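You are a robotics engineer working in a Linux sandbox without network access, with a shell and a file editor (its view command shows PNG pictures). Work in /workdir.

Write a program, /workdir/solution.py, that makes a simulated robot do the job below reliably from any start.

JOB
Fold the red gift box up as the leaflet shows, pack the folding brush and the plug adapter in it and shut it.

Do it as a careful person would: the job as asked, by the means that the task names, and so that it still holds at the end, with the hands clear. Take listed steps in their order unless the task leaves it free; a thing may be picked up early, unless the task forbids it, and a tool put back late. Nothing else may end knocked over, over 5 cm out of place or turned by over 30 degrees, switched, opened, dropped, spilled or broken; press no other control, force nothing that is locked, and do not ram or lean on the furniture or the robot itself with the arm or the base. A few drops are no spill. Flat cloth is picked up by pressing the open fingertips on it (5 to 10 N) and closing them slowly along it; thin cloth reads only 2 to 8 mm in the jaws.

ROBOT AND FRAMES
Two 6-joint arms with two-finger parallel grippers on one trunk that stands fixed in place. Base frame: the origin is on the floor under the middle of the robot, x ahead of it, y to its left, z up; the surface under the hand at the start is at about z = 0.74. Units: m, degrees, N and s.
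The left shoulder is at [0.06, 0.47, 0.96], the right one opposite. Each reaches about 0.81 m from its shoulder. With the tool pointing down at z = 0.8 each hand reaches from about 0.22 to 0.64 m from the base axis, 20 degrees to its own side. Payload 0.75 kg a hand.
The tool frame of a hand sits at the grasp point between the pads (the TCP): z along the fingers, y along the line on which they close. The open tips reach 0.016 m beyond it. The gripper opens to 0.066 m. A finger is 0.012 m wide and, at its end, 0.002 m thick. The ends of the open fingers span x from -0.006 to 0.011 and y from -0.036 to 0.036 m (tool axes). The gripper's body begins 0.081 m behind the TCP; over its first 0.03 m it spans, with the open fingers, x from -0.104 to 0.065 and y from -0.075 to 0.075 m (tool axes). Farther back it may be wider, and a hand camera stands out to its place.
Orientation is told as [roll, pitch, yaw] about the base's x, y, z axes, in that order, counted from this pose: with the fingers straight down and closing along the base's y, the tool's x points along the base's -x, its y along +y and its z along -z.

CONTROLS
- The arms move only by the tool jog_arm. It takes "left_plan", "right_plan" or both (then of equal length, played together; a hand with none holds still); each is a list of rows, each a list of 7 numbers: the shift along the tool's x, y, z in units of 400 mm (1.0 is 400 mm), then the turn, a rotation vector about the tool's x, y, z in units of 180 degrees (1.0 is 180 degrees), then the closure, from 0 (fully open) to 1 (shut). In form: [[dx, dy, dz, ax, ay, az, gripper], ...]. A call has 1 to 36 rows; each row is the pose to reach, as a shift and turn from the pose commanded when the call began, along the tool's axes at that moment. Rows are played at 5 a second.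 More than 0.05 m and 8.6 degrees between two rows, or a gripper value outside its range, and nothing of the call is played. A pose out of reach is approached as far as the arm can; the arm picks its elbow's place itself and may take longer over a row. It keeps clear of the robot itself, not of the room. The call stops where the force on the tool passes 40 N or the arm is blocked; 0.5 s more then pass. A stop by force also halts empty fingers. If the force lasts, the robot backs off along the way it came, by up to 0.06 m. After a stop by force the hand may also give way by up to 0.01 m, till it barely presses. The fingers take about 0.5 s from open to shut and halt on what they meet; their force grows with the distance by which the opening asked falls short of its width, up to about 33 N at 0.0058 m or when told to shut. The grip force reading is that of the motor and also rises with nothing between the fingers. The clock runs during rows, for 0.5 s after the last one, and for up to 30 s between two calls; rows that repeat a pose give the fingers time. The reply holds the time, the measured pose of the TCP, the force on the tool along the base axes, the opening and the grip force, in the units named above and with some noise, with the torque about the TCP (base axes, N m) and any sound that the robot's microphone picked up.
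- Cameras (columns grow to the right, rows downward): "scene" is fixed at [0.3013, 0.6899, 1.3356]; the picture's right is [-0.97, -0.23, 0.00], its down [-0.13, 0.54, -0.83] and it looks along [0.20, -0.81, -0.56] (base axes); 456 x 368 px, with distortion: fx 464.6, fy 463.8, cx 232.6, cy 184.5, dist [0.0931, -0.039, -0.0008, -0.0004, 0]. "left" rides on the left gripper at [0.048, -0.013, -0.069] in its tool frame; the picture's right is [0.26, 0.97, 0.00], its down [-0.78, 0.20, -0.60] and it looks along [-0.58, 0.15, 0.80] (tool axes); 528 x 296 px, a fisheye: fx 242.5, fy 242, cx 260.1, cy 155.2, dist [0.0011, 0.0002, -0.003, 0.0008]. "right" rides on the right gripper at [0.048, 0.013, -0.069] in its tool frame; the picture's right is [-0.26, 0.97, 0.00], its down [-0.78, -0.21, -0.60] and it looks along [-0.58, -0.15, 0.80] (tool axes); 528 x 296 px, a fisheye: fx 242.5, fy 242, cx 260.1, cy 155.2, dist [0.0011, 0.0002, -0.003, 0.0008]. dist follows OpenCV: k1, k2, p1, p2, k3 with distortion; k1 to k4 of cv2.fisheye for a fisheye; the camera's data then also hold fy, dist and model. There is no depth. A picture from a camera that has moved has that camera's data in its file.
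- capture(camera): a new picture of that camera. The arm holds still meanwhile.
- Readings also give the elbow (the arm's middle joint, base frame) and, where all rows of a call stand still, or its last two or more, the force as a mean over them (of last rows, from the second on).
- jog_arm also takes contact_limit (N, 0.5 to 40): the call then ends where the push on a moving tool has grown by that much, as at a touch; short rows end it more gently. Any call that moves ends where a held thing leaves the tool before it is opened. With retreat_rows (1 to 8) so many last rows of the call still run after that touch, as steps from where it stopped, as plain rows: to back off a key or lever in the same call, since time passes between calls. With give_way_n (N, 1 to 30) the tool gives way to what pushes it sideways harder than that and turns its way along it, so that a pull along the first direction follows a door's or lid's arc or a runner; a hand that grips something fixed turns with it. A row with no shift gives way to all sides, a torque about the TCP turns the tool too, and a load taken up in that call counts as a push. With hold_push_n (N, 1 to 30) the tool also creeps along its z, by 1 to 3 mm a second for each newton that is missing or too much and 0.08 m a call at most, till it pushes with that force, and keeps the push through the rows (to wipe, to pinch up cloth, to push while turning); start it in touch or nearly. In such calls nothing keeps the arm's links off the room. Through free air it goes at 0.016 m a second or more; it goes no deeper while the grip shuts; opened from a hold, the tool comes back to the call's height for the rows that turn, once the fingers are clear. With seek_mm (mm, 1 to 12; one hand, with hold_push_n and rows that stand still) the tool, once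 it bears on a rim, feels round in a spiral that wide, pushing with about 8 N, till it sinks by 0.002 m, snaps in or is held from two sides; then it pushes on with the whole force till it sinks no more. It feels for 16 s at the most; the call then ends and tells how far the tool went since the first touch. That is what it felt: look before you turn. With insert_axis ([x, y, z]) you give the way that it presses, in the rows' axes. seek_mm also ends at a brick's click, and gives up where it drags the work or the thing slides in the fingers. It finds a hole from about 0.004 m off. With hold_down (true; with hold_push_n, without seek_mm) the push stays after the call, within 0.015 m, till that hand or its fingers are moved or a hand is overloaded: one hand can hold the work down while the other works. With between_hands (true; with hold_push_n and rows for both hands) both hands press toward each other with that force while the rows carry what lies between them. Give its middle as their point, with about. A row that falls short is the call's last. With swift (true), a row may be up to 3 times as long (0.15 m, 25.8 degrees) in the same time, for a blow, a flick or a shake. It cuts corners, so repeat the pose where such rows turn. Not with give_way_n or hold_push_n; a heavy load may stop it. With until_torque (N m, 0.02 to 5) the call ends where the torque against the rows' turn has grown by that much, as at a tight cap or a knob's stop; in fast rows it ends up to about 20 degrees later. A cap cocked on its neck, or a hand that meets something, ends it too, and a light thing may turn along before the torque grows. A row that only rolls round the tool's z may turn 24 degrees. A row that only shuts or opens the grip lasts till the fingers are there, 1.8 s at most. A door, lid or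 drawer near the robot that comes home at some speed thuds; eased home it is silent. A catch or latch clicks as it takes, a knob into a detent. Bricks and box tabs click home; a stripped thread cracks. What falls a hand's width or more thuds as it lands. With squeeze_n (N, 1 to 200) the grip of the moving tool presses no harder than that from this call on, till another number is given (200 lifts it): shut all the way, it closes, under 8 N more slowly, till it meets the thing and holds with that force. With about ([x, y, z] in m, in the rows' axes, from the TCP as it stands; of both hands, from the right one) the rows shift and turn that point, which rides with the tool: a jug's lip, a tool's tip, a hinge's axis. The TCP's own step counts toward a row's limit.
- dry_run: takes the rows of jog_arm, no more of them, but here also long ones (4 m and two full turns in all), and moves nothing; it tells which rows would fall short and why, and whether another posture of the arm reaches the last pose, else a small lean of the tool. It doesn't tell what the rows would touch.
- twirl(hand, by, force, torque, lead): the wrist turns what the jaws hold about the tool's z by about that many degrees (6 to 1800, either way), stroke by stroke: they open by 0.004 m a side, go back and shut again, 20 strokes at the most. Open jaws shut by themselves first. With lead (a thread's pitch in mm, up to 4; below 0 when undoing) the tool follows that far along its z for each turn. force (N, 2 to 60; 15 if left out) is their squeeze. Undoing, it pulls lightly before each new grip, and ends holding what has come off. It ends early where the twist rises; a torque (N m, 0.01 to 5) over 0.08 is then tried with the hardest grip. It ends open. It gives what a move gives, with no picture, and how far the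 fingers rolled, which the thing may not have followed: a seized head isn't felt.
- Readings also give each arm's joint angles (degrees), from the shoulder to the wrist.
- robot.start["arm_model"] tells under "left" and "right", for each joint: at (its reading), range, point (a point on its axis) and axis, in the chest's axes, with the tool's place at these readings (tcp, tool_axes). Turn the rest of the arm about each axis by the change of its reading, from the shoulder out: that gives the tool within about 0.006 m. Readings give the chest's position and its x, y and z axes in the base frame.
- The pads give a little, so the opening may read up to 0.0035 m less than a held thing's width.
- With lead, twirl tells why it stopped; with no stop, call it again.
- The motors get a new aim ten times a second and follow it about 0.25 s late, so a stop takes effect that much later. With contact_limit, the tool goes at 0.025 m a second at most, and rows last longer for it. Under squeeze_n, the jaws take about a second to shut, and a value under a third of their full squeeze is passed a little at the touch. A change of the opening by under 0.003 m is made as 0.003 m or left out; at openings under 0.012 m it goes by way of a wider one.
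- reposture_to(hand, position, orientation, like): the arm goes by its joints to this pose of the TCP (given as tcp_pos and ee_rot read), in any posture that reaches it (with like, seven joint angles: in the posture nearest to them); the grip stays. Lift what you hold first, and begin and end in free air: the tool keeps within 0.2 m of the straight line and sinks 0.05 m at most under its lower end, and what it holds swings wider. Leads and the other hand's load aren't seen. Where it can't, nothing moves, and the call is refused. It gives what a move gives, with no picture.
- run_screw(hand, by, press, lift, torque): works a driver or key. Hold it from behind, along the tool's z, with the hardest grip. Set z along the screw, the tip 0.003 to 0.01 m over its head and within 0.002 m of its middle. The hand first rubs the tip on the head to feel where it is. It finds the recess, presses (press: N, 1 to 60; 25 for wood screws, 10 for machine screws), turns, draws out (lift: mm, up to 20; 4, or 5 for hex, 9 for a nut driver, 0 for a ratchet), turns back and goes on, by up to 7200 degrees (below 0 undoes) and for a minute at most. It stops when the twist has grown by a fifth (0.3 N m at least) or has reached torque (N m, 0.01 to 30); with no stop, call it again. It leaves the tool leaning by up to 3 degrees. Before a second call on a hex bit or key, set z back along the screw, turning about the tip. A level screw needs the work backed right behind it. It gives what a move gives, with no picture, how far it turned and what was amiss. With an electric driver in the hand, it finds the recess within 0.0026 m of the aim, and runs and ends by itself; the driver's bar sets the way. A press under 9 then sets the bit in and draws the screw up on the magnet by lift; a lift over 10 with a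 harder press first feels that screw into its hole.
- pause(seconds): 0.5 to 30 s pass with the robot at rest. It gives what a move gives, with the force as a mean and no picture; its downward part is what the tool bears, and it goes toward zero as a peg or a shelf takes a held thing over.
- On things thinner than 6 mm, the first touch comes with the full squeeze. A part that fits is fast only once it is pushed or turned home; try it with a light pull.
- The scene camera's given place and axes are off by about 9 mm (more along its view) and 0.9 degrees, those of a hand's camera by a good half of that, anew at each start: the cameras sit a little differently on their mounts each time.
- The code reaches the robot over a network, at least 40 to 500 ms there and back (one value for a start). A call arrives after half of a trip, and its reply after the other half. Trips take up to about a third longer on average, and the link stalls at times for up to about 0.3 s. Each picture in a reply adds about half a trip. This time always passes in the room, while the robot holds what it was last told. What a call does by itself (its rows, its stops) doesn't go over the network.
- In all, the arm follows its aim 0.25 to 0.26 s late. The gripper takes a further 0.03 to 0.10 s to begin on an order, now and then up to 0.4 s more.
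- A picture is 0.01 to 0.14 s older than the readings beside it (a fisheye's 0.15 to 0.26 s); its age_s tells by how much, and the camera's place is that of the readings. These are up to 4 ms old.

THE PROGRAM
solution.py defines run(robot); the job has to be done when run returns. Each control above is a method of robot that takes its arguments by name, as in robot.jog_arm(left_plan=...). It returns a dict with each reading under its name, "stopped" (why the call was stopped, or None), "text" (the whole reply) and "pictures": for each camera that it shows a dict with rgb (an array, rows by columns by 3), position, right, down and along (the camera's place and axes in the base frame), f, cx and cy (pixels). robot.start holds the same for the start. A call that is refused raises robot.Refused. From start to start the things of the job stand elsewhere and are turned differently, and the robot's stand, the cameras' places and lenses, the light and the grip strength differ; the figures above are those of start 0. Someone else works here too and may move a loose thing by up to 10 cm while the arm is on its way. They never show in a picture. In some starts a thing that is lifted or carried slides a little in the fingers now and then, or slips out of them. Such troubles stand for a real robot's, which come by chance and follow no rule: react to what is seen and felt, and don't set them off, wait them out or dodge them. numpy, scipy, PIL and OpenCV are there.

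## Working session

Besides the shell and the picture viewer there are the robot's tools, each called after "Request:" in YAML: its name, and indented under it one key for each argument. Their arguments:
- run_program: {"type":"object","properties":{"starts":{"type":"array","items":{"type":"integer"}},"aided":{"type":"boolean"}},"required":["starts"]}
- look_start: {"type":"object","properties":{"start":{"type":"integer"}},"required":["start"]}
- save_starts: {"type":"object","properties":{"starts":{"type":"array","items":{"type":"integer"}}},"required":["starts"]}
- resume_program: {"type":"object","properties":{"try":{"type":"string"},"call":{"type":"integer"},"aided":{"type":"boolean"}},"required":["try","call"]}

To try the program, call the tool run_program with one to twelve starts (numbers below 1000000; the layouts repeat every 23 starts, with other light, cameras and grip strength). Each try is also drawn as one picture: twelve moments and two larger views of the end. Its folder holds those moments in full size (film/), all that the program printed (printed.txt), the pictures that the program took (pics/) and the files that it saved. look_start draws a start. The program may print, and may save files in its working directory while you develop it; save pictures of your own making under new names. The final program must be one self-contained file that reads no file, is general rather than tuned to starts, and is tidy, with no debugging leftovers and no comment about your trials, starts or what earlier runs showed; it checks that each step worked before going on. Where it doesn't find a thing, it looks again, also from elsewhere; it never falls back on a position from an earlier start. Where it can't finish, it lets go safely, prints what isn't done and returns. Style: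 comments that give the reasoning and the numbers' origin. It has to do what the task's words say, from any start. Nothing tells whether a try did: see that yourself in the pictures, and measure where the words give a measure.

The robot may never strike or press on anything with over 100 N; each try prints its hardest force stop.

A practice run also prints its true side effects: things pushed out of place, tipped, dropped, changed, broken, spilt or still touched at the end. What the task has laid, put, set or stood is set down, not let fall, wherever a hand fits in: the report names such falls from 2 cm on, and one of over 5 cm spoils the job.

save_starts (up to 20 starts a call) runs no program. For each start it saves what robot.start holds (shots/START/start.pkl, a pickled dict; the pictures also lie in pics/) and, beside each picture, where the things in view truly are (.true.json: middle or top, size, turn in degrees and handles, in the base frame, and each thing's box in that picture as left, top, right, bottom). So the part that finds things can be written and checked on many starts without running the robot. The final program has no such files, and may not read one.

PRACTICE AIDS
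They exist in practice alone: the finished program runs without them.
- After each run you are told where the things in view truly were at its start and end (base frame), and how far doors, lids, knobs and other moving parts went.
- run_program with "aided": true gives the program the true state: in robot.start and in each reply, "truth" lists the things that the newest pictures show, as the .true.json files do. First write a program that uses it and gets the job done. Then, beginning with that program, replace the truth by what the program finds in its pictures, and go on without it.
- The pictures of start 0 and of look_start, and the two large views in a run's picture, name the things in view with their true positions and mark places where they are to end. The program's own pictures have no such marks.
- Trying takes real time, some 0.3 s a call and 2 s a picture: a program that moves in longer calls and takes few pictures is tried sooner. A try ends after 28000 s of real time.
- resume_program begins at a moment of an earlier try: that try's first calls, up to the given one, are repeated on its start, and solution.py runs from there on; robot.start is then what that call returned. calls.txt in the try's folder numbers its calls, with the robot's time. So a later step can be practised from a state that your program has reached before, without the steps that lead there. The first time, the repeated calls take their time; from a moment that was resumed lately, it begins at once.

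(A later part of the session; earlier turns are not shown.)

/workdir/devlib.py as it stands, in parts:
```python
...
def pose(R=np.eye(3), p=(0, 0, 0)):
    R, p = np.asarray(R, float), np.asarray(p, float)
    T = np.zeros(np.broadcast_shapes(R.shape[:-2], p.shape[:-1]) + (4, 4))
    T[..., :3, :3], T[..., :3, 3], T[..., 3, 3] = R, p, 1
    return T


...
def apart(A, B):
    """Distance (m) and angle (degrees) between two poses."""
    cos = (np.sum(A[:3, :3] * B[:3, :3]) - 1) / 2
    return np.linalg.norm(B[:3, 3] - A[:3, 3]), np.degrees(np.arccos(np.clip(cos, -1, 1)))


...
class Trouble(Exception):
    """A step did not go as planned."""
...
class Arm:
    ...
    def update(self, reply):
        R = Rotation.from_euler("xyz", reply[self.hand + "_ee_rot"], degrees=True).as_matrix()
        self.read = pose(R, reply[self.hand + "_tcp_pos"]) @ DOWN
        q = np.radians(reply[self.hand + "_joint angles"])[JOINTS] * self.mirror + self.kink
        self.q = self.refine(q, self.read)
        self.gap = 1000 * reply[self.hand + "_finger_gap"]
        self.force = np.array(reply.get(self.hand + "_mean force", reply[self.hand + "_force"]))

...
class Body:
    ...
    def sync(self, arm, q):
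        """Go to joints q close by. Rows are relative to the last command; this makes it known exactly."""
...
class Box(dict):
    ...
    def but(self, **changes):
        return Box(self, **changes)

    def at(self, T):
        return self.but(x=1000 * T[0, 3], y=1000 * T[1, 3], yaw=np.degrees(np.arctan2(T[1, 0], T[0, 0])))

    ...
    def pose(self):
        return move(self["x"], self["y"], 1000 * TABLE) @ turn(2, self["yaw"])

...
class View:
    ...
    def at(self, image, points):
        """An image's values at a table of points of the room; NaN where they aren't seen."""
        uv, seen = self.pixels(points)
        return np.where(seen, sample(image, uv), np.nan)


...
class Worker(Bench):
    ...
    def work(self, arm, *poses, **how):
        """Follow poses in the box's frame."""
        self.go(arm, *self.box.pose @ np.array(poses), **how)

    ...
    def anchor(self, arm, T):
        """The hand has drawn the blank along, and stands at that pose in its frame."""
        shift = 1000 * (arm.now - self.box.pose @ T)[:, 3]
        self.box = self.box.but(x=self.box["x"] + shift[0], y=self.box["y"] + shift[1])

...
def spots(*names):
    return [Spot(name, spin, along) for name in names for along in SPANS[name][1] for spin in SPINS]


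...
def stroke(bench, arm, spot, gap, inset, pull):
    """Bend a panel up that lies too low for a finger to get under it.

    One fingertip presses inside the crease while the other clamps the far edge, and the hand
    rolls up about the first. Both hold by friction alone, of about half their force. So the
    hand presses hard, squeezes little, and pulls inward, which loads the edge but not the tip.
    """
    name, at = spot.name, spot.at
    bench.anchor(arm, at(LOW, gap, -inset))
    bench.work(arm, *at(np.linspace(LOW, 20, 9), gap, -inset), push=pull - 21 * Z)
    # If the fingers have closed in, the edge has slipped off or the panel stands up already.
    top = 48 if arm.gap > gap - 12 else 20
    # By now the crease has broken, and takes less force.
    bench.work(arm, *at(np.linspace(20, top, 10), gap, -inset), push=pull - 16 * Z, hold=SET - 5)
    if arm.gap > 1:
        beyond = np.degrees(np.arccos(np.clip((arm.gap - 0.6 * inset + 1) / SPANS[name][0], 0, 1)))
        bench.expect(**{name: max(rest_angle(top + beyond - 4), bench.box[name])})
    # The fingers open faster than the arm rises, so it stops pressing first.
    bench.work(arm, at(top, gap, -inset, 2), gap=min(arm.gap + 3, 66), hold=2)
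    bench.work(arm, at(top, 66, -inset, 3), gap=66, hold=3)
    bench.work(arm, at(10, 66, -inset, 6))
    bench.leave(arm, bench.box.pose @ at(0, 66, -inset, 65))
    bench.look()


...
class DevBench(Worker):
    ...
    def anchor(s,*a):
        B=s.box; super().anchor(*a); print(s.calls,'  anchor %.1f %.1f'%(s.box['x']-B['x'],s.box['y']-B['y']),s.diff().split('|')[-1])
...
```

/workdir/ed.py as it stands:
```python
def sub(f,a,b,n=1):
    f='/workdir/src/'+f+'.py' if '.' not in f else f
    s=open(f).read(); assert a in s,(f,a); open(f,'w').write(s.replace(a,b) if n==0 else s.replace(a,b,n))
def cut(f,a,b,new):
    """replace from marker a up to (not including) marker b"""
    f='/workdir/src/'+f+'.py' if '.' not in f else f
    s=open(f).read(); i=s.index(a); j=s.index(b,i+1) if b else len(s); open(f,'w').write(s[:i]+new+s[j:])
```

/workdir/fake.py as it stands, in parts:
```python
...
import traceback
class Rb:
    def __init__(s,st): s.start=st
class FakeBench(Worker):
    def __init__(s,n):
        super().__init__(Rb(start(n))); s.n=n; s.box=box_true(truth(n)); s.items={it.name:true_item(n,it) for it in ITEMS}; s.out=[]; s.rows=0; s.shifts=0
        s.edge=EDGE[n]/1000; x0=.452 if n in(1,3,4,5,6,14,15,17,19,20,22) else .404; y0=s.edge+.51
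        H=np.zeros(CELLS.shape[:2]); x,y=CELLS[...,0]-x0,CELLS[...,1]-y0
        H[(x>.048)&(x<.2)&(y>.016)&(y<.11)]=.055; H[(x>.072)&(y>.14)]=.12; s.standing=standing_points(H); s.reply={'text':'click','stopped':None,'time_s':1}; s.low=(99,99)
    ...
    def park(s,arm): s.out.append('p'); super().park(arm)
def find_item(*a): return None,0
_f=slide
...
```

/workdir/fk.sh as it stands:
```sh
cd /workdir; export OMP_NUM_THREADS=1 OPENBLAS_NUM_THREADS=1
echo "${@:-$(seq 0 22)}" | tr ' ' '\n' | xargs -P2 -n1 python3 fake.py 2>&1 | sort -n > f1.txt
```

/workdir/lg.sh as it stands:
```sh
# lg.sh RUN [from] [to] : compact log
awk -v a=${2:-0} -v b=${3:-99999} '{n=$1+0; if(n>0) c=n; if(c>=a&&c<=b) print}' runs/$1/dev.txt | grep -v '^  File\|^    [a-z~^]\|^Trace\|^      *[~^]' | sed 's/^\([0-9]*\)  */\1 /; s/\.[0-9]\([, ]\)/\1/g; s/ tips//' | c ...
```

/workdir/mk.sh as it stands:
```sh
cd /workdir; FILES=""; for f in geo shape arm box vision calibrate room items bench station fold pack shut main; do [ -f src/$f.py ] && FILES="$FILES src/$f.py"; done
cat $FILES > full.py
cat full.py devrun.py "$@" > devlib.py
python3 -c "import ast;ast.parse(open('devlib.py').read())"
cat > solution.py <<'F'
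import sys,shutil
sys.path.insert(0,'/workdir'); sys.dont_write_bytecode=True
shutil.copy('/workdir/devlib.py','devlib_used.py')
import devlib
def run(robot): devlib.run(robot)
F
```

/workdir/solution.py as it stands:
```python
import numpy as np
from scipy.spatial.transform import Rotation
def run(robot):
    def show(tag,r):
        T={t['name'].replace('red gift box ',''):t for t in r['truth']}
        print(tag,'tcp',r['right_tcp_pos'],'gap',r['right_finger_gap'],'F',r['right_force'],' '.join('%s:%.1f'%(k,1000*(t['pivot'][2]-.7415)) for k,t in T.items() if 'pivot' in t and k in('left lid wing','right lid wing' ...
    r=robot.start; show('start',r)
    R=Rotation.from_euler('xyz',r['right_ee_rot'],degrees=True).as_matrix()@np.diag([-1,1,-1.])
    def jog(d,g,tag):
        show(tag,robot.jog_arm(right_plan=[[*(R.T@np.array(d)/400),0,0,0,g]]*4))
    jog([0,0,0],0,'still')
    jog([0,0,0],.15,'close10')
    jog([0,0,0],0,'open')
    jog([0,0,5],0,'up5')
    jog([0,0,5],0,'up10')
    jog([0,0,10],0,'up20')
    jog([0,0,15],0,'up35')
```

```bash
cd /workdir && cp exp.py exp_chain.py && cat exp.py && cp runs/094_start16/ck_s6_451.pkl resume.pkl && cat > exp2.py <<'E'
def body(b,resumed):
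    st=b.robot.start; b.reply=st; b.seen=st['truth']; b._tb=None
    for a in b.arms: a.update(st); a.aim=a.q
    arm=b.arms[1]; arm.closure=0; b.sync(arm,arm.q); arm.busy=True; b.verbose=True
    b.box=b.box.but(x=309,y=-249,yaw=-30.3,right_wing=73,left_wing=29)
    spot=min(spots('left_wing'),key=lambda s:apart(b.box.pose@s.at(48,66,-8,3),arm.now)[1]); at=spot.at
    b.anchor(arm,at(48,66,-8,3))
    for roll in (48,40,32,24,16,10): b.work(arm,at(roll,66,-8),push=8,hold=1)
    b.work(arm,at(10,66,-8,6),hold=2)
    b.work(arm,at(10,66,-8,16),hold=2)
E
sh mk.sh exp2.py
```

```text
def body(b,resumed):
    b.verbose=True; chain(b,resumed,12)
```

Request:
resume_program:
  try: "094_start16"
  call: 533
  aided: true

```text
start 16: the program ran to its end; ended at 969 s after 9 calls; force stops 0; side effects: none; picture: runs/098_start16/film.png
truly, at the start (base frame, m): red gift box middle [0.324, -0.165, 0.741], turned -3.0 degrees; folding brush middle [0.603, 0.085, 0.75], turned 20.0 degrees; red gift box inside top [0.324, -0.164, 0.743], turned -3.0 degrees; plug adapter middle [0.551, -0.192, 0.751], turned -168.0 degrees; red gift box wall top middle [0.318, -0.292, 0.741], turned to -0.0 degrees (shut 90.0, open 0.0); red gift box front wall middle [0.319, -0.26, 0.741], turned to -0.0 degrees (shut 90.0, open 0.0); red gift box inner wall middle [0.316, -0.324, 0.741], turned to -0.0 degrees (shut 90.0, open 0.0); red gift box right front ear middle [0.439, -0.263, 0.741], turned to -0.0 degrees (shut 90.0, open 0.0); red gift box right side middle [0.444, -0.171, 0.741], turned to -0.0 degrees (shut 90.0, open 0.0); red gift box lid flap middle [0.337, 0.105, 0.741], turned to -0.0 degrees (shut 90.0, open 0.0); red gift box lid middle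 [0.333, 0.02, 0.741], turned to -0.0 degrees (shut 90.0, open 0.0); red gift box left front ear middle [0.2, -0.252, 0.741], turned to -0.0 degrees (shut 90.0, open 0.0); red gift box right lid wing middle [0.441, 0.018, 0.741], turned to 0.0 degrees (shut 90.0, open 0.0); red gift box left lid wing middle [0.225, 0.028, 0.741], turned to 0.0 degrees (shut 90.0, open 0.0); short finger middle [0.465, 0.195, 0.76], turned -90.0 degrees; red gift box back wall middle [0.328, -0.07, 0.741], turned to -0.0 degrees (shut 90.0, open 0.0)
truly, at the end (base frame, m): red gift box middle [0.318, -0.251, 0.742], turned -30.0 degrees; folding brush middle [0.603, 0.085, 0.75], turned 20.0 degrees; red gift box inside top [0.319, -0.25, 0.743], turned -30.0 degrees; plug adapter middle [0.551, -0.192, 0.751], turned -168.0 degrees; red gift box left lid wing middle [0.32, -0.035, 0.752], turned to 28.9 degrees (shut 90.0, open 0.0); red gift box lid middle [0.41, -0.09, 0.741], turned to 0.0 degrees (shut 90.0, open 0.0); red gift box lid flap middle [0.452, -0.016, 0.742], turned to 0.5 degrees (shut 90.0, open 0.0); red gift box left back ear middle [0.297, -0.163, 0.77], turned to 85.8 degrees (shut 90.0, open 0.0); red gift box back wall middle [0.366, -0.168, 0.742], turned to -0.0 degrees (shut 90.0, open 0.0); red gift box right lid wing middle [0.492, -0.133, 0.762], turned to 73.4 degrees (shut 90.0, open 0.0); red gift box left side middle [0.239, -0.206, 0.77], turned to 89.8 degrees (shut 90.0, open 0.0); red gift box right back ear middle [0.405, -0.225, 0.77], turned to 85.9 degrees (shut 90.0, open 0.0); short finger middle [0.465, 0.195, 0.76], turned -90.0 degrees; long finger middle [0.515, 0.195, 0.766], turned -90.0 degrees; red gift box inner wall middle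 [0.289, -0.303, 0.771], turned to 98.1 degrees (shut 90.0, open 0.0); red gift box right side middle [0.398, -0.296, 0.77], turned to 89.8 degrees (shut 90.0, open 0.0)
truly, parts that move: red gift box wall top turns from 90 (shut) to 0 (open) degrees: -0 at the start, -0 to -0 on the way, -0 at the end; red gift box front wall turns from 90 (shut) to 0 (open) degrees: -0 at the start, -0 to -0 on the way, -0 at the end; red gift box inner wall turns from 90 (shut) to 0 (open) degrees: -0 at the start, -0 to 98.1 on the way, 98.1 at the end; red gift box right front ear turns from 90 (shut) to 0 (open) degrees: -0 at the start, -0 to -0 on the way, -0 at the end; red gift box right side turns from 90 (shut) to 0 (open) degrees: -0 at the start, -0 to 89.8 on the way, 89.8 at the end; red gift box lid flap turns from 90 (shut) to 0 (open) degrees: -0 at the start, -0 to 0.5 on the way, 0.5 at the end; red gift box lid turns from 90 (shut) to 0 (open) degrees: -0 at the start, -1 to -0 on the way, 0 at the end; red gift box left front ear turns from 90 (shut) to 0 (open) degrees: -0 at the start, -0 to -0 on the way, -0 at the end
```

```bash
cd /workdir && cat runs/098_start16/dev.txt
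```

```text
452   anchor 3.3 0.7  err -2 1 -0.1  UP6,4
453      r off 2,-0,-1 tips -125.1,201.4,49.6 -81.2,201.0,2.2 F -2,-11,13 gap 64.6 (318 -250 -29.8) RW=73 LW=29
454      r off 2,-0,-1 tips -131.9,201.4,44.1 -81.3,201.0,2.9 F 2,6,4 gap 65.3 (319 -250 -29.7) RW=73 LW=29
455      r off 2,-1,-1 tips -137.2,201.1,36.3 -81.4,201.0,2.5 F 2,7,4 gap 65.3 (319 -250 -29.7) RW=73 LW=29
456      r off 2,-0,-1 tips -141.7,201.4,28.5 -81.5,201.0,2.4 F 2,8,3 gap 65.6 (319 -250 -29.7) RW=73 LW=29
457      r off 2,-1,-1 tips -145.3,201.3,20.0 -81.8,201.2,2.1 F 1,8,2 gap 65.9 (318 -250 -29.8) RW=73 LW=29
458      r off 2,-1,-1 tips -146.7,201.2,13.3 -81.8,200.8,1.9 F 1,7,2 gap 65.9 (318 -250 -29.8) RW=73 LW=29
459      r off 1,-1,0 tips -147.3,201.9,20.5 -82.4,201.2,9.2 F 1,4,-3 gap 65.9 (318 -251 -29.7) RW=73 LW=29
460      r off 1,-1,-1 tips -147.8,201.7,29.9 -82.9,200.9,18.5 F 0,-0,-3 gap 65.9 (318 -251 -29.7) RW=73 LW=29
```

```bash
cd /workdir && python - <<'E'
from ed import *
sub('fold','''    bench.work(arm, at(10, 66, -inset, 6))
''','''    # The fingertip may have dug into the card and would lift it; rolling back on the table levers it out.
    bench.work(arm, *at(np.linspace(top, 10, 6), 66, -inset), push=8)
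''')
E
for d in runs/089_* runs/094_*; do awk -v d=$d '/^== /{s=$2} /UP[0-9]/ && s!=3 {match($0,/UP[0-9]+/); u=substr($0,RSTART+2,RLENGTH-2)+0; if(u>3) print d, s, $1,$2,$(NF), "gap",$11}' $d/dev.txt; done | awk '{k=$1" "$2; a[k]=a[k]" "$3":"$5} END{for(k in a) print k,a[k]}' | sort | cut -c1-170 | grep -v start16; cat src/pack.py
```

```text
runs/089_start11 0  125:UP4,1 193:UP7,2 194:UP7,3 210:UP9,6
runs/089_start4 0  119:UP4,1 198:UP6,2
runs/089_start4 6  518:UP6,4 585:UP9,6
runs/089_start5 0  118:UP6,2 119:UP7,4 139:UP10,4 198:UP5,2 215:UP9,5
runs/089_start5 6  496:UP7,4 546:UP6,3 547:UP9,6
runs/089_start6 0  117:UP4,1 118:UP7,3 136:UP4,2 188:UP6,2 189:UP8,4 207:UP11,6
runs/089_start6 7  574:UP5,4
runs/089_start7 0  146:UP24,1 147:UP4,2 219:UP5,2 220:UP7,3 240:UP5,3
runs/089_start7 2  400:UP4,1
runs/089_start7 6  495:UP5,5
runs/089_start9 0  188:UP7,2 189:UP8,4 208:UP7,3
runs/089_start9 6  535:UP5,3 552:UP8,5
runs/094_start13 0  118:UP18,1 119:UP4,1 192:UP6,2 193:UP9,4 209:UP4,1 210:UP5,3
runs/094_start13 6  544:UP4,3 564:UP5,3
runs/094_start14 0  138:UP4,1 187:UP7,2 188:UP6,3 205:UP7,3
runs/094_start15 0  116:UP5,1 135:UP4,2 136:UP4,2 187:UP5,1 207:UP5,2
runs/094_start15 6  548:UP4,3
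runs/094_start17 0  139:UP11,5
runs/094_start18 0  207:UP6,2 208:UP10,4 225:UP6,3
runs/094_start18 6  486:UP6,4 560:UP8,6


# ----------------------------------------------------------------- packing

# The items lie side by side, clear of where the wings and the flap come down. The fingers
# widen upward: at the back they pass between the ears, and at the front they have to lean
# off the wall, so the adapter is set down on one edge.
SLOTS = {BRUSH.name: [move(0, 38, CARD)],
         ADAPTER.name: [move(x, -17, CARD + 2) @ turn(0, -8) for x in (-30, 30)]}
# Corners of the floor's part in which each must end; the brush has to leave the adapter its room.
INSIDE = {BRUSH.name: (mm(-81, 8), mm(81, 66)), ADAPTER.name: (mm(-81, -47), mm(81, 66))}


def grasp(lean, roll, spin, skew=0):
    """The hand across an item, in its frame, with the lowest fingertip corner 4 mm over the table."""
    up = 4 + 6 * np.abs(np.sin(np.radians(lean))) + 28 * np.abs(np.sin(np.radians(roll)))
    return (turn(2, skew) @ move(-5 * np.tan(np.radians(lean)), 0, up) @ turn(1, lean) @ turn(0, roll)
            @ turn(2, spin) @ DOWN @ FINGERTIP)


def grasp_table(*ranges):
    """Grasps from the most upright and square on."""
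    lean, roll, spin, skew = np.array(list(product(*ranges))).T
    G = grasp(lean, roll, spin, skew)[np.argsort(np.abs(lean) + 2 * np.abs(roll) + 2 * np.abs(skew), kind="stable")]
    return G[apply(G, np.vstack(BLOCK_POINTS))[..., 2].min(1) > 0.008]


# The first fit between the box's walls; the others reach farther and do for sliding an item nearer.
NEAT_GRASPS = grasp_table(range(-30, 31, 5), (-6, 0, 6), (0, 180), (0,))
FAR_GRASPS = grasp_table(range(-50, 51, 5), (-12, -6, 0, 6, 12), (0, 180), range(-30, 31, 10))


def down_onto(T):
    return np.stack([move(0, 0, 45) @ T, T], -3)


def reachable(arm, T, grasps, things, spare, most):
    """The numbers of the first few grasps that the arm can make on an item at T."""
    joints = arm.ik(down_onto(T @ grasps))
    return list(islice((k for k in np.flatnonzero(arm.slack(joints) > spare)
                        if arm.clearance(joints[k], 66, things).min() > 3), most))


def near(T, distance):
    return np.linalg.norm(CELLS - T[:3, 3], axis=-1) < distance


def locate(bench, item):
    """Find an item: from close by where it last was, then all over the table. Note whether it is packed."""
    last, found, views = bench.items.get(item.name), False, []
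    if last is not None:
        for arm in sorted(bench.arms, key=lambda arm: np.linalg.norm(last[:3, 3] - arm.shoulder)):
            bench.aim_camera(arm, last[:3, 3], distance=250, slope=22)
            views.append(bench.view(arm))
            if found := bench.note_item(item, views, near(last, 0.15)):
                break
    if not (found or any(bench.note_item(item, bench.sweep(x)) for x in (580, 430, 290, 650))):
        raise Trouble(f"the {item.name} was not found")
    T = inv(bench.box.pose) @ bench.items[item.name]
    points = item_points(item, T)[:, :2]
    if np.all(np.abs(T[:2, 3]) < mm(88, 62)):
        bench.items[item.name] = move(0, 0, CARD) @ bench.items[item.name]
        if np.all((points > INSIDE[item.name][0]) & (points < INSIDE[item.name][1])):
            bench.packed[item.name] = T
            del bench.items[item.name]


def close_in(bench, arm, item, G, gap):
    """Bring the hand down to an item, after a last look from just above it. Gives the item's pose."""
    T = bench.items[item.name]
    bench.clear_for(arm, down_onto(T @ G), gap)
    bench.reach(arm, down_onto(T @ G)[0], 66)
    arm.busy = True
    seen, score = find_item(item, [bench.view(arm)], near(T, 0.13))
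    if score > 0.38:
        seen[2, 3] = T[2, 3]
        seen = min(seen, seen @ turn(2, 180), key=lambda S: apart(S, T)[1])
        if apart(seen, T)[0] > 0.014 or apart(seen, T)[1] > 15:
            raise Trouble(f"the {item.name} is not where it was")
        T = seen
    bench.go(arm, *down_onto(T @ G), gap=gap, hold=1)
    return T


def take(bench, arm, item, G):
    bench.items[item.name] = close_in(bench, arm, item, G, 66)
    if not -5 < bench.grip(arm, arm.goal, 25) - item.size[1] < 22:
        raise Trouble(f"the {item.name} was missed")
    arm.load = inv(G) @ move(0, 0, item.size[2] / 2), np.array([item.reach, item.size[1] / 2, item.size[2] / 2])
    return bench.items.pop(item.name)


def carry(bench, arm, item, G, origin, goal, move_there, gap):
    """Bring the held item to `goal` and let go; if the way fails with it still in the hand, put it back."""
    try:
        move_there()
    except Trouble:
        goal = arm.now @ inv(G)
        goal[2, 3] = TABLE
        if arm.gap > item.size[1] - 6:
            goal = origin
            bench.reach(arm, down_onto(goal @ G)[0])
            bench.go(arm, goal @ G, hold=1)
        raise
    finally:
        bench.items[item.name], arm.load = goal, None
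    bench.release(arm, gap)


def with_box(bench, things):
    return np.vstack([things, apply(bench.box.pose, bench.box.points())])


def low_distance(points):
    """The distance map of what is low enough to be in a sliding thing's way."""
    return distance_map(points[points[:, 2] < TABLE + 0.07])


def plan_slide(bench, item, things, wanted, grasps=FAR_GRASPS, turns=range(-80, 81, 20)):
    """An arm, its grasp and the item's path over the table to the nearest place that is wanted; or None."""
    T, distance = bench.items[item.name], low_distance(things)

    def margin(T):
        points = item_points(item, T)
        return min(distance[cells_of(points)].min(), 1000 * (points[..., 1].min() - bench.edge) - 20)

    offers = [(arm, grasps[k]) for arm in bench.arms for k in reachable(arm, T, grasps, things, 3, 12)]
    moves = sorted(product(range(30, 200, 20), range(0, 360, 20), turns), key=lambda m: m[0] + abs(m[2]))
    for far, heading, turned in moves * bool(offers):
        goal = pose(p=turn(2, heading)[:3, 0] * far / 1000) @ T @ turn(2, turned)
        path = polyline([T, goal], 0.012, 4)
        if margin(goal) > 20 and margin(path) > min(margin(T), 10) - 2 and wanted(goal):
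            for arm, G in offers:
                q = arm.ik(np.array([*path, move(0, 0, 45) @ goal]) @ G)
                if arm.slack(q) > 3 and arm.clearance(q, 66, things).min() > 3:
                    return arm, G, path


def slide(bench, item, arm, G, path):
    """Move an item along the table between the fingers."""
    bench.clear_for(arm, path @ G, 66)
    carry(bench, arm, item, G, take(bench, arm, item, G), path[-1],
          lambda: bench.go(arm, *move(0, 0, 3) @ path[1:] @ G, path[-1] @ G, hold=1), 66)
    bench.leave(arm, down_onto(path[-1] @ G)[0])


def drag(bench, item, arm, G, path):
    """Draw an item along the table with the fingertips on its top."""
    close_in(bench, arm, item, G, 16)
    bench.go(arm, arm.goal, push=7, hold=1)
    bench.items[item.name] = path[-1]
    bench.go(arm, *path[1:] @ G, push=2 * unit((path[-1] - path[0])[:3, 3]) - 7 * Z, hold=1)
    bench.leave(arm, down_onto(path[-1] @ G)[0])


def make_room(bench, options):
    """Slide an item out of the way that keeps the box from a good place. Tells whether that could be done."""
    lying = bench.lying()
    for group in [[item] for item in lying[::-1]] + [lying] * (len(lying) > 1):
        places = bench.better_place(options, bench.scenery(*group))
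        if not places:
            continue
        way = bench.plan(places[-1], options, bench.scenery(*group)).way
        swept = np.vstack([*apply(polyline([bench.box.pose, *places], 0.012, 3), bench.box.points()),
                           *apply(places[-1] @ way.poses, hand_points(way.gap))])
        distance = low_distance(swept)
        for item in group:
            def room(T):
                return distance[cells_of(item_points(item, T))].min()

            if room(bench.items[item.name]) < 20:
                locate(bench, item)
                if plan := plan_slide(bench, item, with_box(bench, bench.scenery(item)), lambda T: room(T) > 30):
                    slide(bench, item, *plan)
                    return True
    return False


def fitting_grasps(bench, item):
    """The grasps with which the item fits into a slot, each with its ways down there."""
    gap, card, fitting = item.size[1] + 6, raised(bench.box), []
    packed = np.vstack([item_points(other, bench.packed[other.name]) for other in ITEMS
                        if other.name in bench.packed] + [card])
    for G in NEAT_GRASPS:
        # The way down is nearer to the box's middle than the slot is.
        ways = [move(0, -200 * slot[1, 3] * np.array([1, 1, 0]), [80, 30, 0]) @ slot @ turn(2, flip) @ G
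                for slot, flip in product(SLOTS[item.name], (0, 180))]
        fitting.append((G, [poses for poses in ways if hand_distance(poses, gap, card).min() > 3
                            and hand_distance(poses, gap, packed).min() > -3]))
    return [(G, ways) for G, ways in fitting if ways]


def clear_box_of(bench, item, arm, G, path):
    """Move the box out of the way of an item's slide."""
    q, card = arm.ik(down_onto(path[::2] @ G).reshape(-1, 4, 4)), bench.box.points()[::2]
    distance = distance_map(item_points(item, path).reshape(-1, 3))

    def suits(_, frame):
        points = apply(frame, card)
        return distance[cells_of(points)].min() > 30 and arm.clearance(q, 66, points).min() > 10

    bench.station([Way(None, np.array([move(0, 0, 80) @ turn(2, spin) @ DOWN]), 66, suits=suits) for spin in (0, 180)])


def fetch(bench, item, fitting):
    """Slide an item to where one of the fitting grasps can be made; if it is too far to be gripped, drag it nearer."""
    neat, around = np.reshape([G for G, _ in fitting[:22]], (-1, 4, 4)), bench.scenery(item)
    presses = np.array([pressing((0, 0, item.size[2]), heading, tilt, spin, 16)
                        for tilt, heading, spin in product((20, 30, 40, 50), range(0, 360, 20), (0, 180))])
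    for means, later, spare, how in ((slide, neat, 14, ()), (drag, FAR_GRASPS, 12, (presses, [0]))):
        for things in (with_box(bench, around), around):
            def wanted(T):
                return any(reachable(arm, T, later, things, spare, 1) for arm in bench.arms)

            if plan := plan_slide(bench, item, things, wanted, *how):
                if things is around:
                    clear_box_of(bench, item, *plan)
                return means(bench, item, *plan)
    raise Trouble(f"the {item.name} lies where no hand can move it")


def packing_ways(bench, item, fitting):
    """Ways to lower the item into one of its slots, with grasps that an arm can make where it lies."""
    T, card, ways = bench.items[item.name], raised(bench.box), []
    grasps = np.reshape([G for G, _ in fitting], (-1, 4, 4))
    for arm in bench.arms:
        offers = []
        for k in reachable(arm, T, grasps, bench.scenery(item), ENOUGH, 14):
            def suits(by, frame, arm=arm, q=arm.ik(down_onto(T @ grasps[k]))):
                return by is arm and arm.clearance(q, 66, apply(frame, card)).min() > 3

            offers += [Way((grasps[k], poses), poses, item.size[1] + 6, suits=suits) for poses in fitting[k][1]]
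        ways += offers[:20]
    return ways


def pack_item(bench, names):
    item = next(item for item in ITEMS if item.name in names)
    fitting = fitting_grasps(bench, item)
    for _ in range(4):
        locate(bench, item)
        if item.name in bench.packed:
            return
        if ways := packing_ways(bench, item, fitting):
            break
        fetch(bench, item, fitting)
    else:
        raise Trouble(f"the {item.name} could not be brought within reach")
    arm, (G, poses), _ = bench.station(ways)
    poses, origin = bench.box.pose @ poses, take(bench, arm, item, G)

    def move_there():
        bench.go(arm, move(0, 0, 20) @ arm.goal)
        bench.reach(arm, poses[0])
        if arm.gap < item.size[1] - 6:
            raise Trouble(f"the {item.name} slipped out")
        bench.go(arm, *poses[1:], hold=1)

    carry(bench, arm, item, G, origin, poses[-1] @ inv(G), move_there, item.size[1] + 6)
    bench.leave(arm, move(0, 0, 80) @ arm.goal)
    locate(bench, item)
```

```bash
cd /workdir && sh lg.sh 089_start7 142 150; sh lg.sh 094_start13 115 122; sh lg.sh 089_start7 398 402; sh lg.sh 089_start6 572 576; cat src/shut.py
```

```text
142 r off -1,-1,-1 85,-6,2 146,-7,0 F 7,6,16 gap 61 (305 -32 -28.9) 
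143 r off -2,-1,-1 84,-6,2 146,-7,0 F 7,6,16 gap 61 (305 -32 -28.9) 
143 grip r off -2,-1,-1 84,-6,2 146,-7,0 F 7,6,16 gap 61 (305 -32 -28.9) 
143 anchor -2 0  err -4 -4 -0 
144 r off -3,-2,-1 87,-6,2 143,-6,21 F 5,5,18 gap 59 (300 -30 -29.7) RS=22
145 r off -23,-3,-23 90,-5,2 90,-5,2 F 2,-2,7 gap 0 (296 -32 -28.5) RS=17
146 r off -5,0,1 90,-6,28 92,-6,29 F -0,4,-5 gap 2 (313 -36 -29.1) RS=17 UP24,1
147 r off -1,-1,-0 90,-5,6 134,-5,54 F -1,7,-5 gap 65 (299 -30 -29.4) RS=17 UP4,2
148 r off 1,1,1 94,-3,10 158,-4,21 F -0,-6,1 gap 65 (298 -29 -29.1) RS=17
149 r off 1,0,0 93,-5,68 159,-5,68 F -0,1,-3 gap 65 (298 -29 -29.1) RS=17
115 r off -4,-1,-2 82,-43,1 144,-43,-1 F 11,3,13 gap 61 (378 -112 6.7) 
115 grip r off -4,-1,-2 82,-43,1 144,-43,-1 F 11,3,13 gap 61 (378 -112 6.7) 
115 anchor -4 -1  err -4 -3 -0 
116 r off -9,-2,-2 83,-43,1 140,-43,20 F 8,4,16 gap 59 (369 -113 6.1) RS=22
117 r off -19,3,-23 82,-42,1 82,-42,1 F -0,-1,9 gap 0 (378 -112 8.6) RS=10
118 r off -7,0,-6 83,-42,21 84,-42,22 F -1,-0,-4 gap 2 (389 -112 7.9) RS=10 UP18,1
119 r off -1,1,-0 83,-42,5 127,-43,54 F -1,0,-3 gap 66 (376 -113 7.8) RS=10 UP4,1
120 r off -0,1,0 83,-41,8 148,-44,21 F -7,-4,2 gap 66 (377 -115 8.5) RS=10
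121 r off 1,1,-0 84,-41,67 150,-43,67 F -8,-5,2 gap 66 (377 -115 8.5) RS=10
398 r off -0,-2,-5 100,93,38 97,94,38 F -4,-5,1 gap 2 (329 -124 0.1) RBE=-15
398 grip r off -0,-2,-5 100,93,38 97,94,38 F -4,-5,1 gap 2 (329 -124 0.1) RBE=-15
400 r off 1,-1,-2 69,27,42 71,25,42 F -5,-5,1 gap 2 (329 -124 -0.1) lid=3 RBE=149 UP4,1
401 r off 2,-2,-2 53,60,42 53,57,42 F -2,-5,0 gap 2 (329 -124 -0.1) back=-2 lid=2
402 r off 1,2,-1 52,73,43 52,53,43 F 0,-0,1 gap 20 (329 -124 -0.2) 
572 l off 0,-0,-1 3,292,19 4,242,2 F -9,11,25 gap 53 (324 -13 -21.1) flap=23 RW=73 LW=71
573 l off -6,-19,-20 3,241,2 3,241,2 F -1,3,6 gap 0 (316 -11 -21.7) flap=14 RW=73 LW=71
574 l off -1,-5,1 3,242,26 3,240,24 F 2,-1,-4 gap 2 (329 -0 -20.7) flap=14 RW=73 LW=71 UP5,4
575 l off 1,-1,1 5,269,55 5,225,7 F 6,-4,-4 gap 65 (330 1 -20.9) flap=14 RW=73 LW=71
576 l off 2,0,1 5,291,21 5,226,10 F 7,-3,-3 gap 65 (330 1 -20.9) flap=14 RW=73 LW=71


# ---------------------------------------------------------------- shutting

def two_tips(one, other, ahead, spin):
    """The hand with its fingertips at two places, pointing as near to `ahead` as they allow."""
    y = unit(one - other) * spin
    z = unit(ahead - y * (ahead @ y))
    return pose(np.transpose([np.cross(y, z), y, z]), (one + other) / 2) @ FINGERTIP


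def on_flap(box, x, reach, off=0):
    """A place on the flap's outer face, `reach` mm from its crease."""
    return box.point("flap", x, PANELS["flap"].distance + reach, -off)


def on_lid(box, x, reach, off=0):
    return box.point("lid", x, PANELS["lid"].distance + reach, -off)


def over_corner(box, spin, back, lid, gap=18):
    """The nearly shut fingers astride the outer corner between lid and flap."""
    slope, flap = back + lid - 90, box["flap"] + 5
    roll = np.clip(slope + flap / 2, 40, 80)
    reach = min(20 + max(0, flap - 60) / 6, gap * np.sin(np.radians(roll - slope)) / np.sin(np.radians(flap)))
    tip = on_flap(box.but(back=back, lid=lid, flap=flap), 0, reach)
    return straddle(pose(p=tip) @ turn(2, 90), roll - 90, gap, spin)


def crease_lid(bench, _):
    """Bend the lid's crease a little, so that it and not the back wall gives when the lid is shut.

    One hand clamps the front wall. The other leads the lid's end round, which keeps the box from tipping.
    With a bend much over 35 degrees the back wall would lag behind, and the wings would come down on the ears.
    """
    box = bench.box
    keys = [(box["back"] - 10, 0), (65, 0), (88, 0), (90, 18), (90, 30 + 4 * bench.failures), (45, 14)]

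    def path(spin, keys):
        return np.array([over_corner(box, spin, *key) for key in keys])

    # Leaning out by 42 degrees, the clamp stays clear of the flap.
    clamps = [straddle(move(0, -63, 50) @ turn(2, -90), -42, 24, spin, -12) for spin in SPINS]
    arm, spin, hold = bench.station([Way(spin, path(spin, keys), 18) for spin in SPINS],
                                    [Way(None, np.array([T @ move(0, 0, -35), T]), 26) for T in clamps])
    holder = bench.other(arm)
    bench.approach(holder, hold.poses[0], 36)
    bench.work(holder, hold.poses[1])
    if bench.grip(holder, holder.goal, 8, push=1) < 5:
        raise Trouble("the front wall was missed")
    bench.approach(arm, path(spin, keys)[0], 18)
    bench.expect(back=45, lid=17)
    bench.work(arm, *path(spin, steps(keys[:4], 6)))
    bench.work(arm, *path(spin, steps(keys[3:5], 6)), hold=SET)
    bench.work(arm, *path(spin, steps(keys[4:], 10)))
    bench.leave(arm)
    bench.park(arm)
    bench.release(holder, 44)
    bench.leave(holder)


def at_wing(box, side, back, lid, out, up=0, gap=64):
    """One fingertip on the flap's back, `up` mm off it; the other on a wing's back, `out` mm off upright."""
    box = box.but(back=back, lid=lid)
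    upper, across = on_flap(box, side * 47.5, 8, up), (86 + out - 47.5) / 1000
    toward = unit((on_lid(box, 0, 88, -37.5) - upper) * (0, 1, 1))
    lower = upper + side * across * X + toward * np.sqrt((gap / 1000) ** 2 - across ** 2)
    return two_tips(upper, lower, np.array([-0.97 * side, 0.26, -0.8]), -side)


def at_back(box, lid, up=0, gap=60):
    """One fingertip keeps the lid from rising past that angle; the other backs the box against the tucking."""
    upper = on_lid(box.but(back=90, lid=lid), -35, 53)
    behind = 0.0665 - upper[1]
    lower = upper + (0, behind, -np.sqrt((gap / 1000) ** 2 - behind ** 2))
    ahead = 0.94 * np.cross(unit(lower - upper), X) + 0.34 * X
    return move(0, up / 2, up) @ two_tips(upper, lower, ahead, -1) @ move(0, 0, -1.5)


def at_flap(box, lid, flap, over, reach, off=0, gap=62):
    """One fingertip on the flap's back and the other `over` mm above the lid."""
    box = box.but(back=90, lid=lid, flap=flap)
    lower, frame = on_flap(box, 20, reach, off), box.frames()["lid"]
    rise = np.clip((apply(inv(frame), lower)[2] * 1000 + over) / gap, -1, 1)
    upper = lower - gap / 1000 * (rise * frame[:3, 2] + np.sqrt(1 - rise ** 2) * frame[:3, 1])
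    ahead = 0.88 * np.cross(unit(upper - lower), X) - 0.47 * X
    return move(0, 0, 2.8) @ two_tips(upper, lower, ahead, 1)


# Back wall, lid and the wings' play: the wings are pressed in before they reach the sides,
# and let go once they are between them.
WINGS_IN = [(60, 27, 22), (70, 35, 22), (70, 35, 0), (78, 45, 0), (86, 54, 0), (89, 60, 0), (90, 63, 5), (90, 63, 22)]
# Lid, flap, the upper finger's height and the lower one's place: the flap is bent well
# under, so that its edge passes behind the front wall as the lid comes down.
FLAP_IN = [(60, 70, 15, 33), (60, 95, 5, 33), (60, 117, 2, 33), (63, 117, 0, 33), (66, 114, 0, 33), (71, 106, 0, 28)]


def tuck_lid(bench, _):
    """Both hands bring the lid over with its wings pressed in; then one holds it and one tucks the flap."""
    box = bench.box
    wings_in = box["back"] > 72 and box["lid"] > 42
    keys = WINGS_IN[-1:] if wings_in else [(box["back"] - 10, box["lid"], 22), (box["back"], box["lid"], 22), *WINGS_IN]
    flap_keys = [(60, min(box["flap"], 60), 25, 33), *FLAP_IN]

    def cup(side, keys, up=0):
        return np.array([at_wing(box, side, *key, up) for key in keys])

    tucking = [at_flap(box, *flap_keys[0], off=5), *(at_flap(box, *key) for key in flap_keys)]
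    backing = [at_back(box, 62, 30), at_back(box, 62), at_back(box, 86)]
    tucker = bench.station([Way(None, np.array([*cup(1, keys), *cup(1, keys[-1:], 25), *tucking]), 64, slice(0))],
                           [Way(None, np.array([*cup(-1, keys), *cup(-1, keys[-1:], 25), *backing]), 64)])[0]
    backer = bench.other(tucker)
    if not wings_in:
        bench.approach(tucker, cup(1, keys)[0], 64)
        bench.approach(backer, cup(-1, keys)[0], 64)
        bench.expect(back=90, lid=63, **dict.fromkeys(WINGS, 90))
        for k in range(len(keys) - 1):
            bench.together([(arm, arm.ik(bench.box.pose @ cup(side, steps(keys[k:k + 2], 7))), None, 0.0)
                            for side, arm in ((1, tucker), (-1, backer))], hold=1)
        bench.work(backer, *cup(-1, keys[-1:], 25))
    bench.approach(backer, backing[0], 60)
    bench.expect(back=90, lid=63)
    bench.work(backer, backing[1], step=0.005, hold=1)
    if not wings_in:
        bench.work(tucker, *cup(1, keys[-1:], 25))
    bench.approach(tucker, tucking[0], 62)
    bench.expect(lid=84, flap=92)
    inward = bench.box.pose[:3, 1]
    for start, end in zip(flap_keys, flap_keys[1:]):
        push = 2 * inward * (end[1] > 80) - 3 * Z * (end[2] < 1)
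        bench.work(tucker, *(at_flap(box, *key) for key in steps([start, end], 5)), push=push, hold=1)
    # The flap's edge is only 10 mm down yet: the lid would spring up with the finger that leaves it.
    bench.work(backer, at_back(box, 73), step=0.003, push=2, hold=1)
    away = pose(p=0.01 * (Z - inward)) @ tucker.goal
    bench.go(tucker, away, move(0, 0, 25) @ away, step=0.005)
    bench.leave(tucker)
    bench.work(backer, *(at_back(box, lid) for lid in np.linspace(75, 86, 6)), push=3, hold=3)
    bench.leave(backer, bench.box.pose @ at_back(box, 86, 45))


def press_lid(bench, _):
    """Push the lid level with shut fingertips near its front edge."""
    box = bench.box

    def at(heading, lid):
        return pressing(1000 * on_lid(box.but(lid=lid), 0, 108), heading, 20, 0, 0)

    start, level = box["lid"] - 12, 180.5 - box["back"]
    arm, heading, _ = bench.station([Way(heading, np.array([at(heading, start), at(heading, level)]), 0)
                                     for heading in range(0, 360, 30)])
    bench.approach(arm, at(heading, start), 0)
    bench.expect(lid=level, flap=90)
    bench.work(arm, *(at(heading, lid) for lid in np.linspace(start, level, 14)), push=1 + bench.failures, hold=SET)
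    bench.leave(arm)
```

```bash
cd /workdir && python - <<'E'
from ed import *
sub('fold','np.linspace(top, 10, 6), 66, -inset), push=8)','np.linspace(top, 2, 8), 66, -inset), push=8)')
E
for d in runs/089_* runs/094_*; do echo -n "${d#runs/} "; awk '/find/{printf "%s:%s ", substr($2,1,1), $3; p=1; next} /station/{if(p)printf "| "} /grip/{if(p)printf "G "; p=0} /Starting/{printf "!! "}' $d/dev.txt; echo; done; cat src/items.py
```

```text
089_start11 f:0.72 p:0.53 | G f:0.79 f:0.87 G f:0.78 | f:0.88 !! f:0.56 G f:0.77 !! f:0.71 | f:0.79 G f:0.45 p:0.59 | p:0.48 G p:0.66 | G 
089_start4 f:0.62 p:0.65 | G f:0.76 | f:0.79 G f:0.75 p:0.72 p:0.74 G p:0.72 | p:0.67 G p:0.66 | G 
089_start5 f:0.69 p:0.51 | G f:0.72 f:0.92 f:0.72 f:0.76 f:0.68 f:0.82 G f:0.78 | f:0.79 G f:0.74 p:0.63 | p:0.62 G p:0.33 p:0.55 | G 
089_start6 f:0.66 p:0.46 | G f:0.81 f:0.83 G f:0.75 | f:0.84 G f:0.75 p:0.49 | p:0.67 G p:0.67 | G 
089_start7 f:0.64 p:0.54 f:0.78 f:0.83 !! f:0.70 f:0.39 G f:0.80 | f:0.41 G f:0.54 p:0.49 | p:0.60 G p:0.71 | G 
089_start9 f:0.73 p:0.53 | G f:0.71 G !! f:0.73 !! f:0.70 !! f:0.71 !! f:0.72 f:0.79 G f:0.80 G f:0.89 G f:0.43 p:0.52 | p:0.62 G p:0.66 | G 
094_start13 f:0.66 p:0.46 | G f:0.69 | f:0.74 G f:0.36 f:0.71 p:0.58 | p:0.41 G p:0.58 | G 
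094_start14 f:0.72 p:0.56 | G f:0.79 f:0.89 G f:0.79 | f:0.44 G f:0.62 p:0.62 p:0.53 G p:0.70 | p:0.50 G p:0.68 | G 
094_start15 f:0.69 p:0.52 | G f:0.85 f:0.80 G f:0.75 | f:0.93 G f:0.51 p:0.53 p:0.30 G !! p:0.42 p:0.45 !! p:0.57 p:0.31 G p:0.58 | p:0.62 G p:0.64 | G 
094_start16 f:0.75 p:0.49 | G !! 
094_start17 f:0.68 p:0.47 | G f:0.73 f:0.83 G f:0.78 | f:0.82 G f:0.75 p:0.57 | p:0.69 !! p:0.66 p:0.64 G p:0.57 | p:0.78 G p:0.47 | G 
094_start18 f:0.68 p:0.60 | G f:0.71 f:0.91 G f:0.66 | f:0.88 G f:0.71 p:0.59 | p:0.59 G p:0.61 | G 


# ---------------------------------------------------------- seeing the items
# An item's frame stands on the table under the middle of its body, x along it. It is
# found by probes: pairs of places just inside and outside the edges of its faces, of
# which one must be lighter (or greener) than the other.

GLARE = np.log(255)               # brightness of an overexposed patch, which hides edges
Item = namedtuple("Item", "name size reach quarters channel contrast probes")


def tealness(view):
    return np.maximum(greenness(view) - 0.2, 0)


def face_probes(middle, u, v, sign, share=0.8):
    """Probes (place, way out, face's normal, sign) round a face with half sides u and v."""
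    normal = unit(np.cross(u, v))
    return [(middle + k * a + t * b, k * unit(a), normal, sign)
            for a, b in ((u, v), (v, u)) for k in (1, -1)
            for t in np.linspace(-share, share, 2 + int(np.linalg.norm(b) / 8))]


def adapter_probes(length, width, height):
    """Its top is lighter than all around it; its sides and its two prongs are darker."""
    u, v, w = np.diag([length, width, height]) / 2
    probes = face_probes(2 * w, u, v, 1)
    for out, along in ((u, v), (v, -u), (-u, -v), (-v, u)):
        probes += face_probes(out + w, along, w, -1, 0.6)
    return probes + [(np.array([x, y + k, height / 2]), 1.5 * k * Y, Z, -1)
                     for x in (28, 32, 36) for y in (-9, 9) for k in (-1, 1)]


def probe_table(probes):
    return [np.array(column, float) for column in zip(*probes)]


# Sizes in mm from the pictures; `reach` is along x, prongs included; `quarters` are the turns to tell apart.
ADAPTER = Item("plug adapter", (45.5, 37.5, 22), 41, range(4), brightness, 0.15,
               probe_table(adapter_probes(45.5, 37.5, 22)))
BRUSH = Item("folding brush", (96, 41, 20), 48, range(1), tealness, 0.15,
             probe_table(face_probes(20 * Z, 47.5 * X, 19.5 * Y, 1, 0.6)))
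ITEMS = BRUSH, ADAPTER


def item_points(item, T):
    """Points on the item's top."""
    corners = np.array([(-1, -1), (1, -1), (1, 1), (-1, 1)]) * (item.reach, item.size[1] / 2)
    return apply(T, face(corners) + (item.size[2] - CARD / 2) / 1000 * Z)


def nearness(view, points):
    """A picture counts by how large things appear in it."""
    return (0.3 / np.linalg.norm(points - view.camera[:3, 3], axis=-1)) ** 2


def item_scores(item, views, images, T, width):
    """How well the item fits at each pose (0 to 1), with probes that reach `width` mm to either side."""
    place, way, normal, sign = item.probes
    inner, outer = (apply(T, (place + k * width * way) / 1000) for k in (-1, 1))
    total, weights = 0, 0
    for view, image in zip(views, images):
        inside, outside = view.at(image, inner), view.at(image, outer)
        step = np.tanh(sign * (inside - outside) / item.contrast)
        facing = np.maximum(unit(apply(inv(T), view.camera[:3, 3])) @ normal.T, 0)
        weight = np.isfinite(step) * facing * nearness(view, T[:, None, :3, 3])
        weight[np.minimum(inside, outside) > GLARE] *= 0.3
        total, weights = total + np.nansum(weight * step, 1), weights + weight.sum(1)
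    return total / (weights + 0.05 * len(place))


def likely_poses(item, views, images, allowed):
    """The allowed places where, seen from above, there is most of a step on all sides of the item's top."""
    rows, columns = np.nonzero(allowed)
    tops = np.float32([view.at(image, CELLS + item.size[2] / 1000 * Z) for view, image in zip(views, images)])
    near = np.float32([nearness(view, CELLS[rows, columns]) for view in views])
    slopes = np.stack(np.gradient(tops, axis=(1, 2)), -1)
    best, yaws = np.zeros(CELLS.shape[:2], np.float32), np.zeros(CELLS.shape[:2])
    for yaw in range(0, 180, 15):
        R, sides = turn(2, yaw)[:2, :2], []
        for axis in (0, 1):
            steps = np.tanh(2 * slopes @ np.float32(R[:, axis]) / item.contrast)
            for k in (1, -1):
                places = [k * R[:, axis] * item.size[axis] + t * R[:, 1 - axis] * item.size[1 - axis]
                          for t in (-0.6, 0, 0.6)]
                side = np.mean([np.roll(steps, -np.round(p / 2000 / CELL).astype(int), (1, 2))[:, rows, columns]
                                for p in places], 0)
                sides.append(-k * np.nansum(near * side, 0) / (np.sum(near * np.isfinite(side), 0) + 0.3))
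        score = np.mean(sides, 0) + np.min(sides, 0)
        better = score > best[rows, columns]
        best[rows[better], columns[better]], yaws[rows[better], columns[better]] = score[better], yaw
    peaks = np.nonzero((best == cv2.dilate(best, np.ones((9, 9)))) & (best > 0))
    return (pose(p=CELLS[peaks]) @ turn(2, yaws[peaks]))[np.argsort(-best[peaks])[:5]]


def find_item(item, views, allowed):
    """The item's best pose on the allowed cells, and its score."""
    images = [item.channel(view).astype(np.float32) for view in views]
    found = [(0, np.eye(4))]
    for T, quarter in product(likely_poses(item, views, images, allowed), item.quarters):
        T = T @ turn(2, 90 * quarter)
        for shift, angle, width in ((3, 5, 3), (1, 1.5, 2)):
            x, y, yaw = np.array(list(product(range(-2, 3), repeat=3))).T
            tried = T @ move(shift * x, shift * y, 0) @ turn(2, angle * yaw)
            scores = item_scores(item, views, images, tried, width)
            T = tried[scores.argmax()]
        found.append((scores.max(), T))
    score, T = max(found, key=lambda pair: pair[0])
    return T, score
```

```bash
cd /workdir && python - <<'E'
from ed import *
sub('pack','''        T = seen
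''','''        T = seen
    elif not bench.failures:      # from so close it may merely be hard to see, but a second search has to show that
        raise Trouble(f"the {item.name} is not seen where it was")
''')
E
sed -i 's/^def find_item(\*a): return None,0/def find_item(it,v,al): return CUR[0].items[it.name].copy(),1/; s/^class Rb:/CUR=[None]\nclass Rb:/; s/super().__init__(Rb(start(n))); s.n=n;/super().__init__(Rb(start(n))); CUR[0]=s; s.n=n;/' fake.py; sh mk.sh exp.py; sh fk.sh 16 3 >/dev/null; cat f1.txt f2.txt | cut -c1-400
```

```text
3 13s shifts 5 rows 3825 |rpaR(415,-110,-10)pR|osipRR|feaRpRRp(310,-10,-10)L|cfrRp|rinRp|pta|rpaL(325,-50,-20)L|rbapL|pit~f574,133~LRLOW1/20|cliLp|tli(371,26,56)(385,50,80)L|pliL
16 16s shifts 6 rows 4117 |rpaR(389,-169,-0)pRpp|osipRR|feaRRpR(355,-170,-0)R|cfrRp|rin(340,-110,0)Rp|pta|rpaL(310,-250,-30)pRpp|rbap(310,10,0)pL|pit~f537,109~LRLOW-1/41|cliLp|tli(385,50,80)L|pliL
12 1s shifts 0 rows 253 |rpaRFAIL there is no place for the box from which the next step can be reached @raise_panel/station/station/better_place
13 23s shifts 8 rows 3622 |rpaR(400,-130,10)R|osiRR|feaRRpR(340,-150,10)R|cfr(370,-150,10)Rp|rin(370,-130,10)Rp|pta|rpaL(325,-270,-20)R|rbap(295,-50,-10)pL|pitRR|cliLp|tli(370,17,65)(385,30,80)pL|pliL
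14 19s shifts 7 rows 3625 |rpaR(400,-90,-0)R|osipRR|feaRpRR(340,-10,-0)pLLOW-1/30|cfrRp|rinRp|pta|rpa(340,-30,-0)L(400,-70,-0)L|rba(340,-10,-10)pL|pitfetchRfetchR|cliLp|tli(372,32,53)p(385,50,80)L|pliL
15 26s shifts 7 rows 3727 |rpaR(355,-30,30)pL|osiR(355,10,30)pL|feaLRp(385,10,30)L(340,-30,20)pR|cfr(400,-30,20)RpLOW35/-3|rinRp|pta|rpaL(400,-30,-0)pL|rbapL|pitfetchLfetchR|cliLp|tli(385,50,80)pL|pliL
16 39s shifts 7 rows 3580 |rpaR(389,-152,-0)pR|osipRR|feaRRpR(355,-170,-0)R|cfrRp|rin(340,-110,0)Rpp|pta|rpaL(325,-270,-20)R|rbap(295,-50,-10)pL|pitfetchLpRLOW-1/22|cliLp|tli(370,17,65)(385,30,80)pL|pliL
17 16s shifts 4 rows 3561 |rpapLL|osipLL|feaLRpL(340,-30,20)pR|cfr(400,-30,20)RpLOW35/-3|rinRp|pta|rpaL(400,-30,0)pL|rbapL|pitfetchLR|cliLp|tli(385,50,80)pL|pliL
18 24s shifts 7 rows 3683 |rpaR(400,-170,20)R|osiRR|feaRRpR(400,-210,20)R|cfrRp|rin(370,-170,20)Rp|pta|rpaL(325,-270,-20)pR|rbap(310,-30,0)pL|pitfetchLfetchRLOW0/41|cliLp|tli(362,5,78)(370,10,90)pL|pliL
19 18s shifts 9 rows 3785 |rpaR(340,-150,20)pRLOW14/-3|osiRR|feaRR(385,-150,20)pR(340,-150,10)R|cfr(370,-150,10)Rp|rin(370,-130,10)Rp|pta|rpaL(400,-110,-0)L|rba(325,-30,-10)pL|pitfetchLfetchR|cliLp|tli(369,29,56)p(385,50,80)L|pliL
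20 27s shifts 6 rows 3493 |rpaR(400,-70,-0)R|osipR(370,-70,-0)R|feaRpRR(340,-10,-0)pLLOW-1/22|cfrRp|rinRp|pta|rpaL(340,-10,-20)L|rbapL|pitLR|cliLp|tli(373,34,54)p(385,50,80)L|pliL
21 28s shifts 8 rows 3583 |rpaR(385,-150,-20)pR|osipRR|feaRpRRp(370,-170,-10)Rp|cfrRp|rin(370,-130,-10)Rp|pta|rpa(370,-130,10)pL(325,-270,-20)R|rbap(295,-50,-10)pL|pitRR|cliLp|tli(370,17,65)(385,30,80)pL|pliL
22 20s shifts 9 rows 3008 |rpa(370,-90,37)R(355,-30,30)pL|osiR(355,10,30)pL|feaLRp(385,10,30)L(370,-90,30)Rp|cfr(415,-110,30)Rp|rinRp|pta|rpa(415,-150,30)L(400,-290,0)R|rbap(328,-2,0)pLLOW1/30|pitfetchFAIL the folding brush lies where no hand can take it @pack_item/fetch/fetch
```

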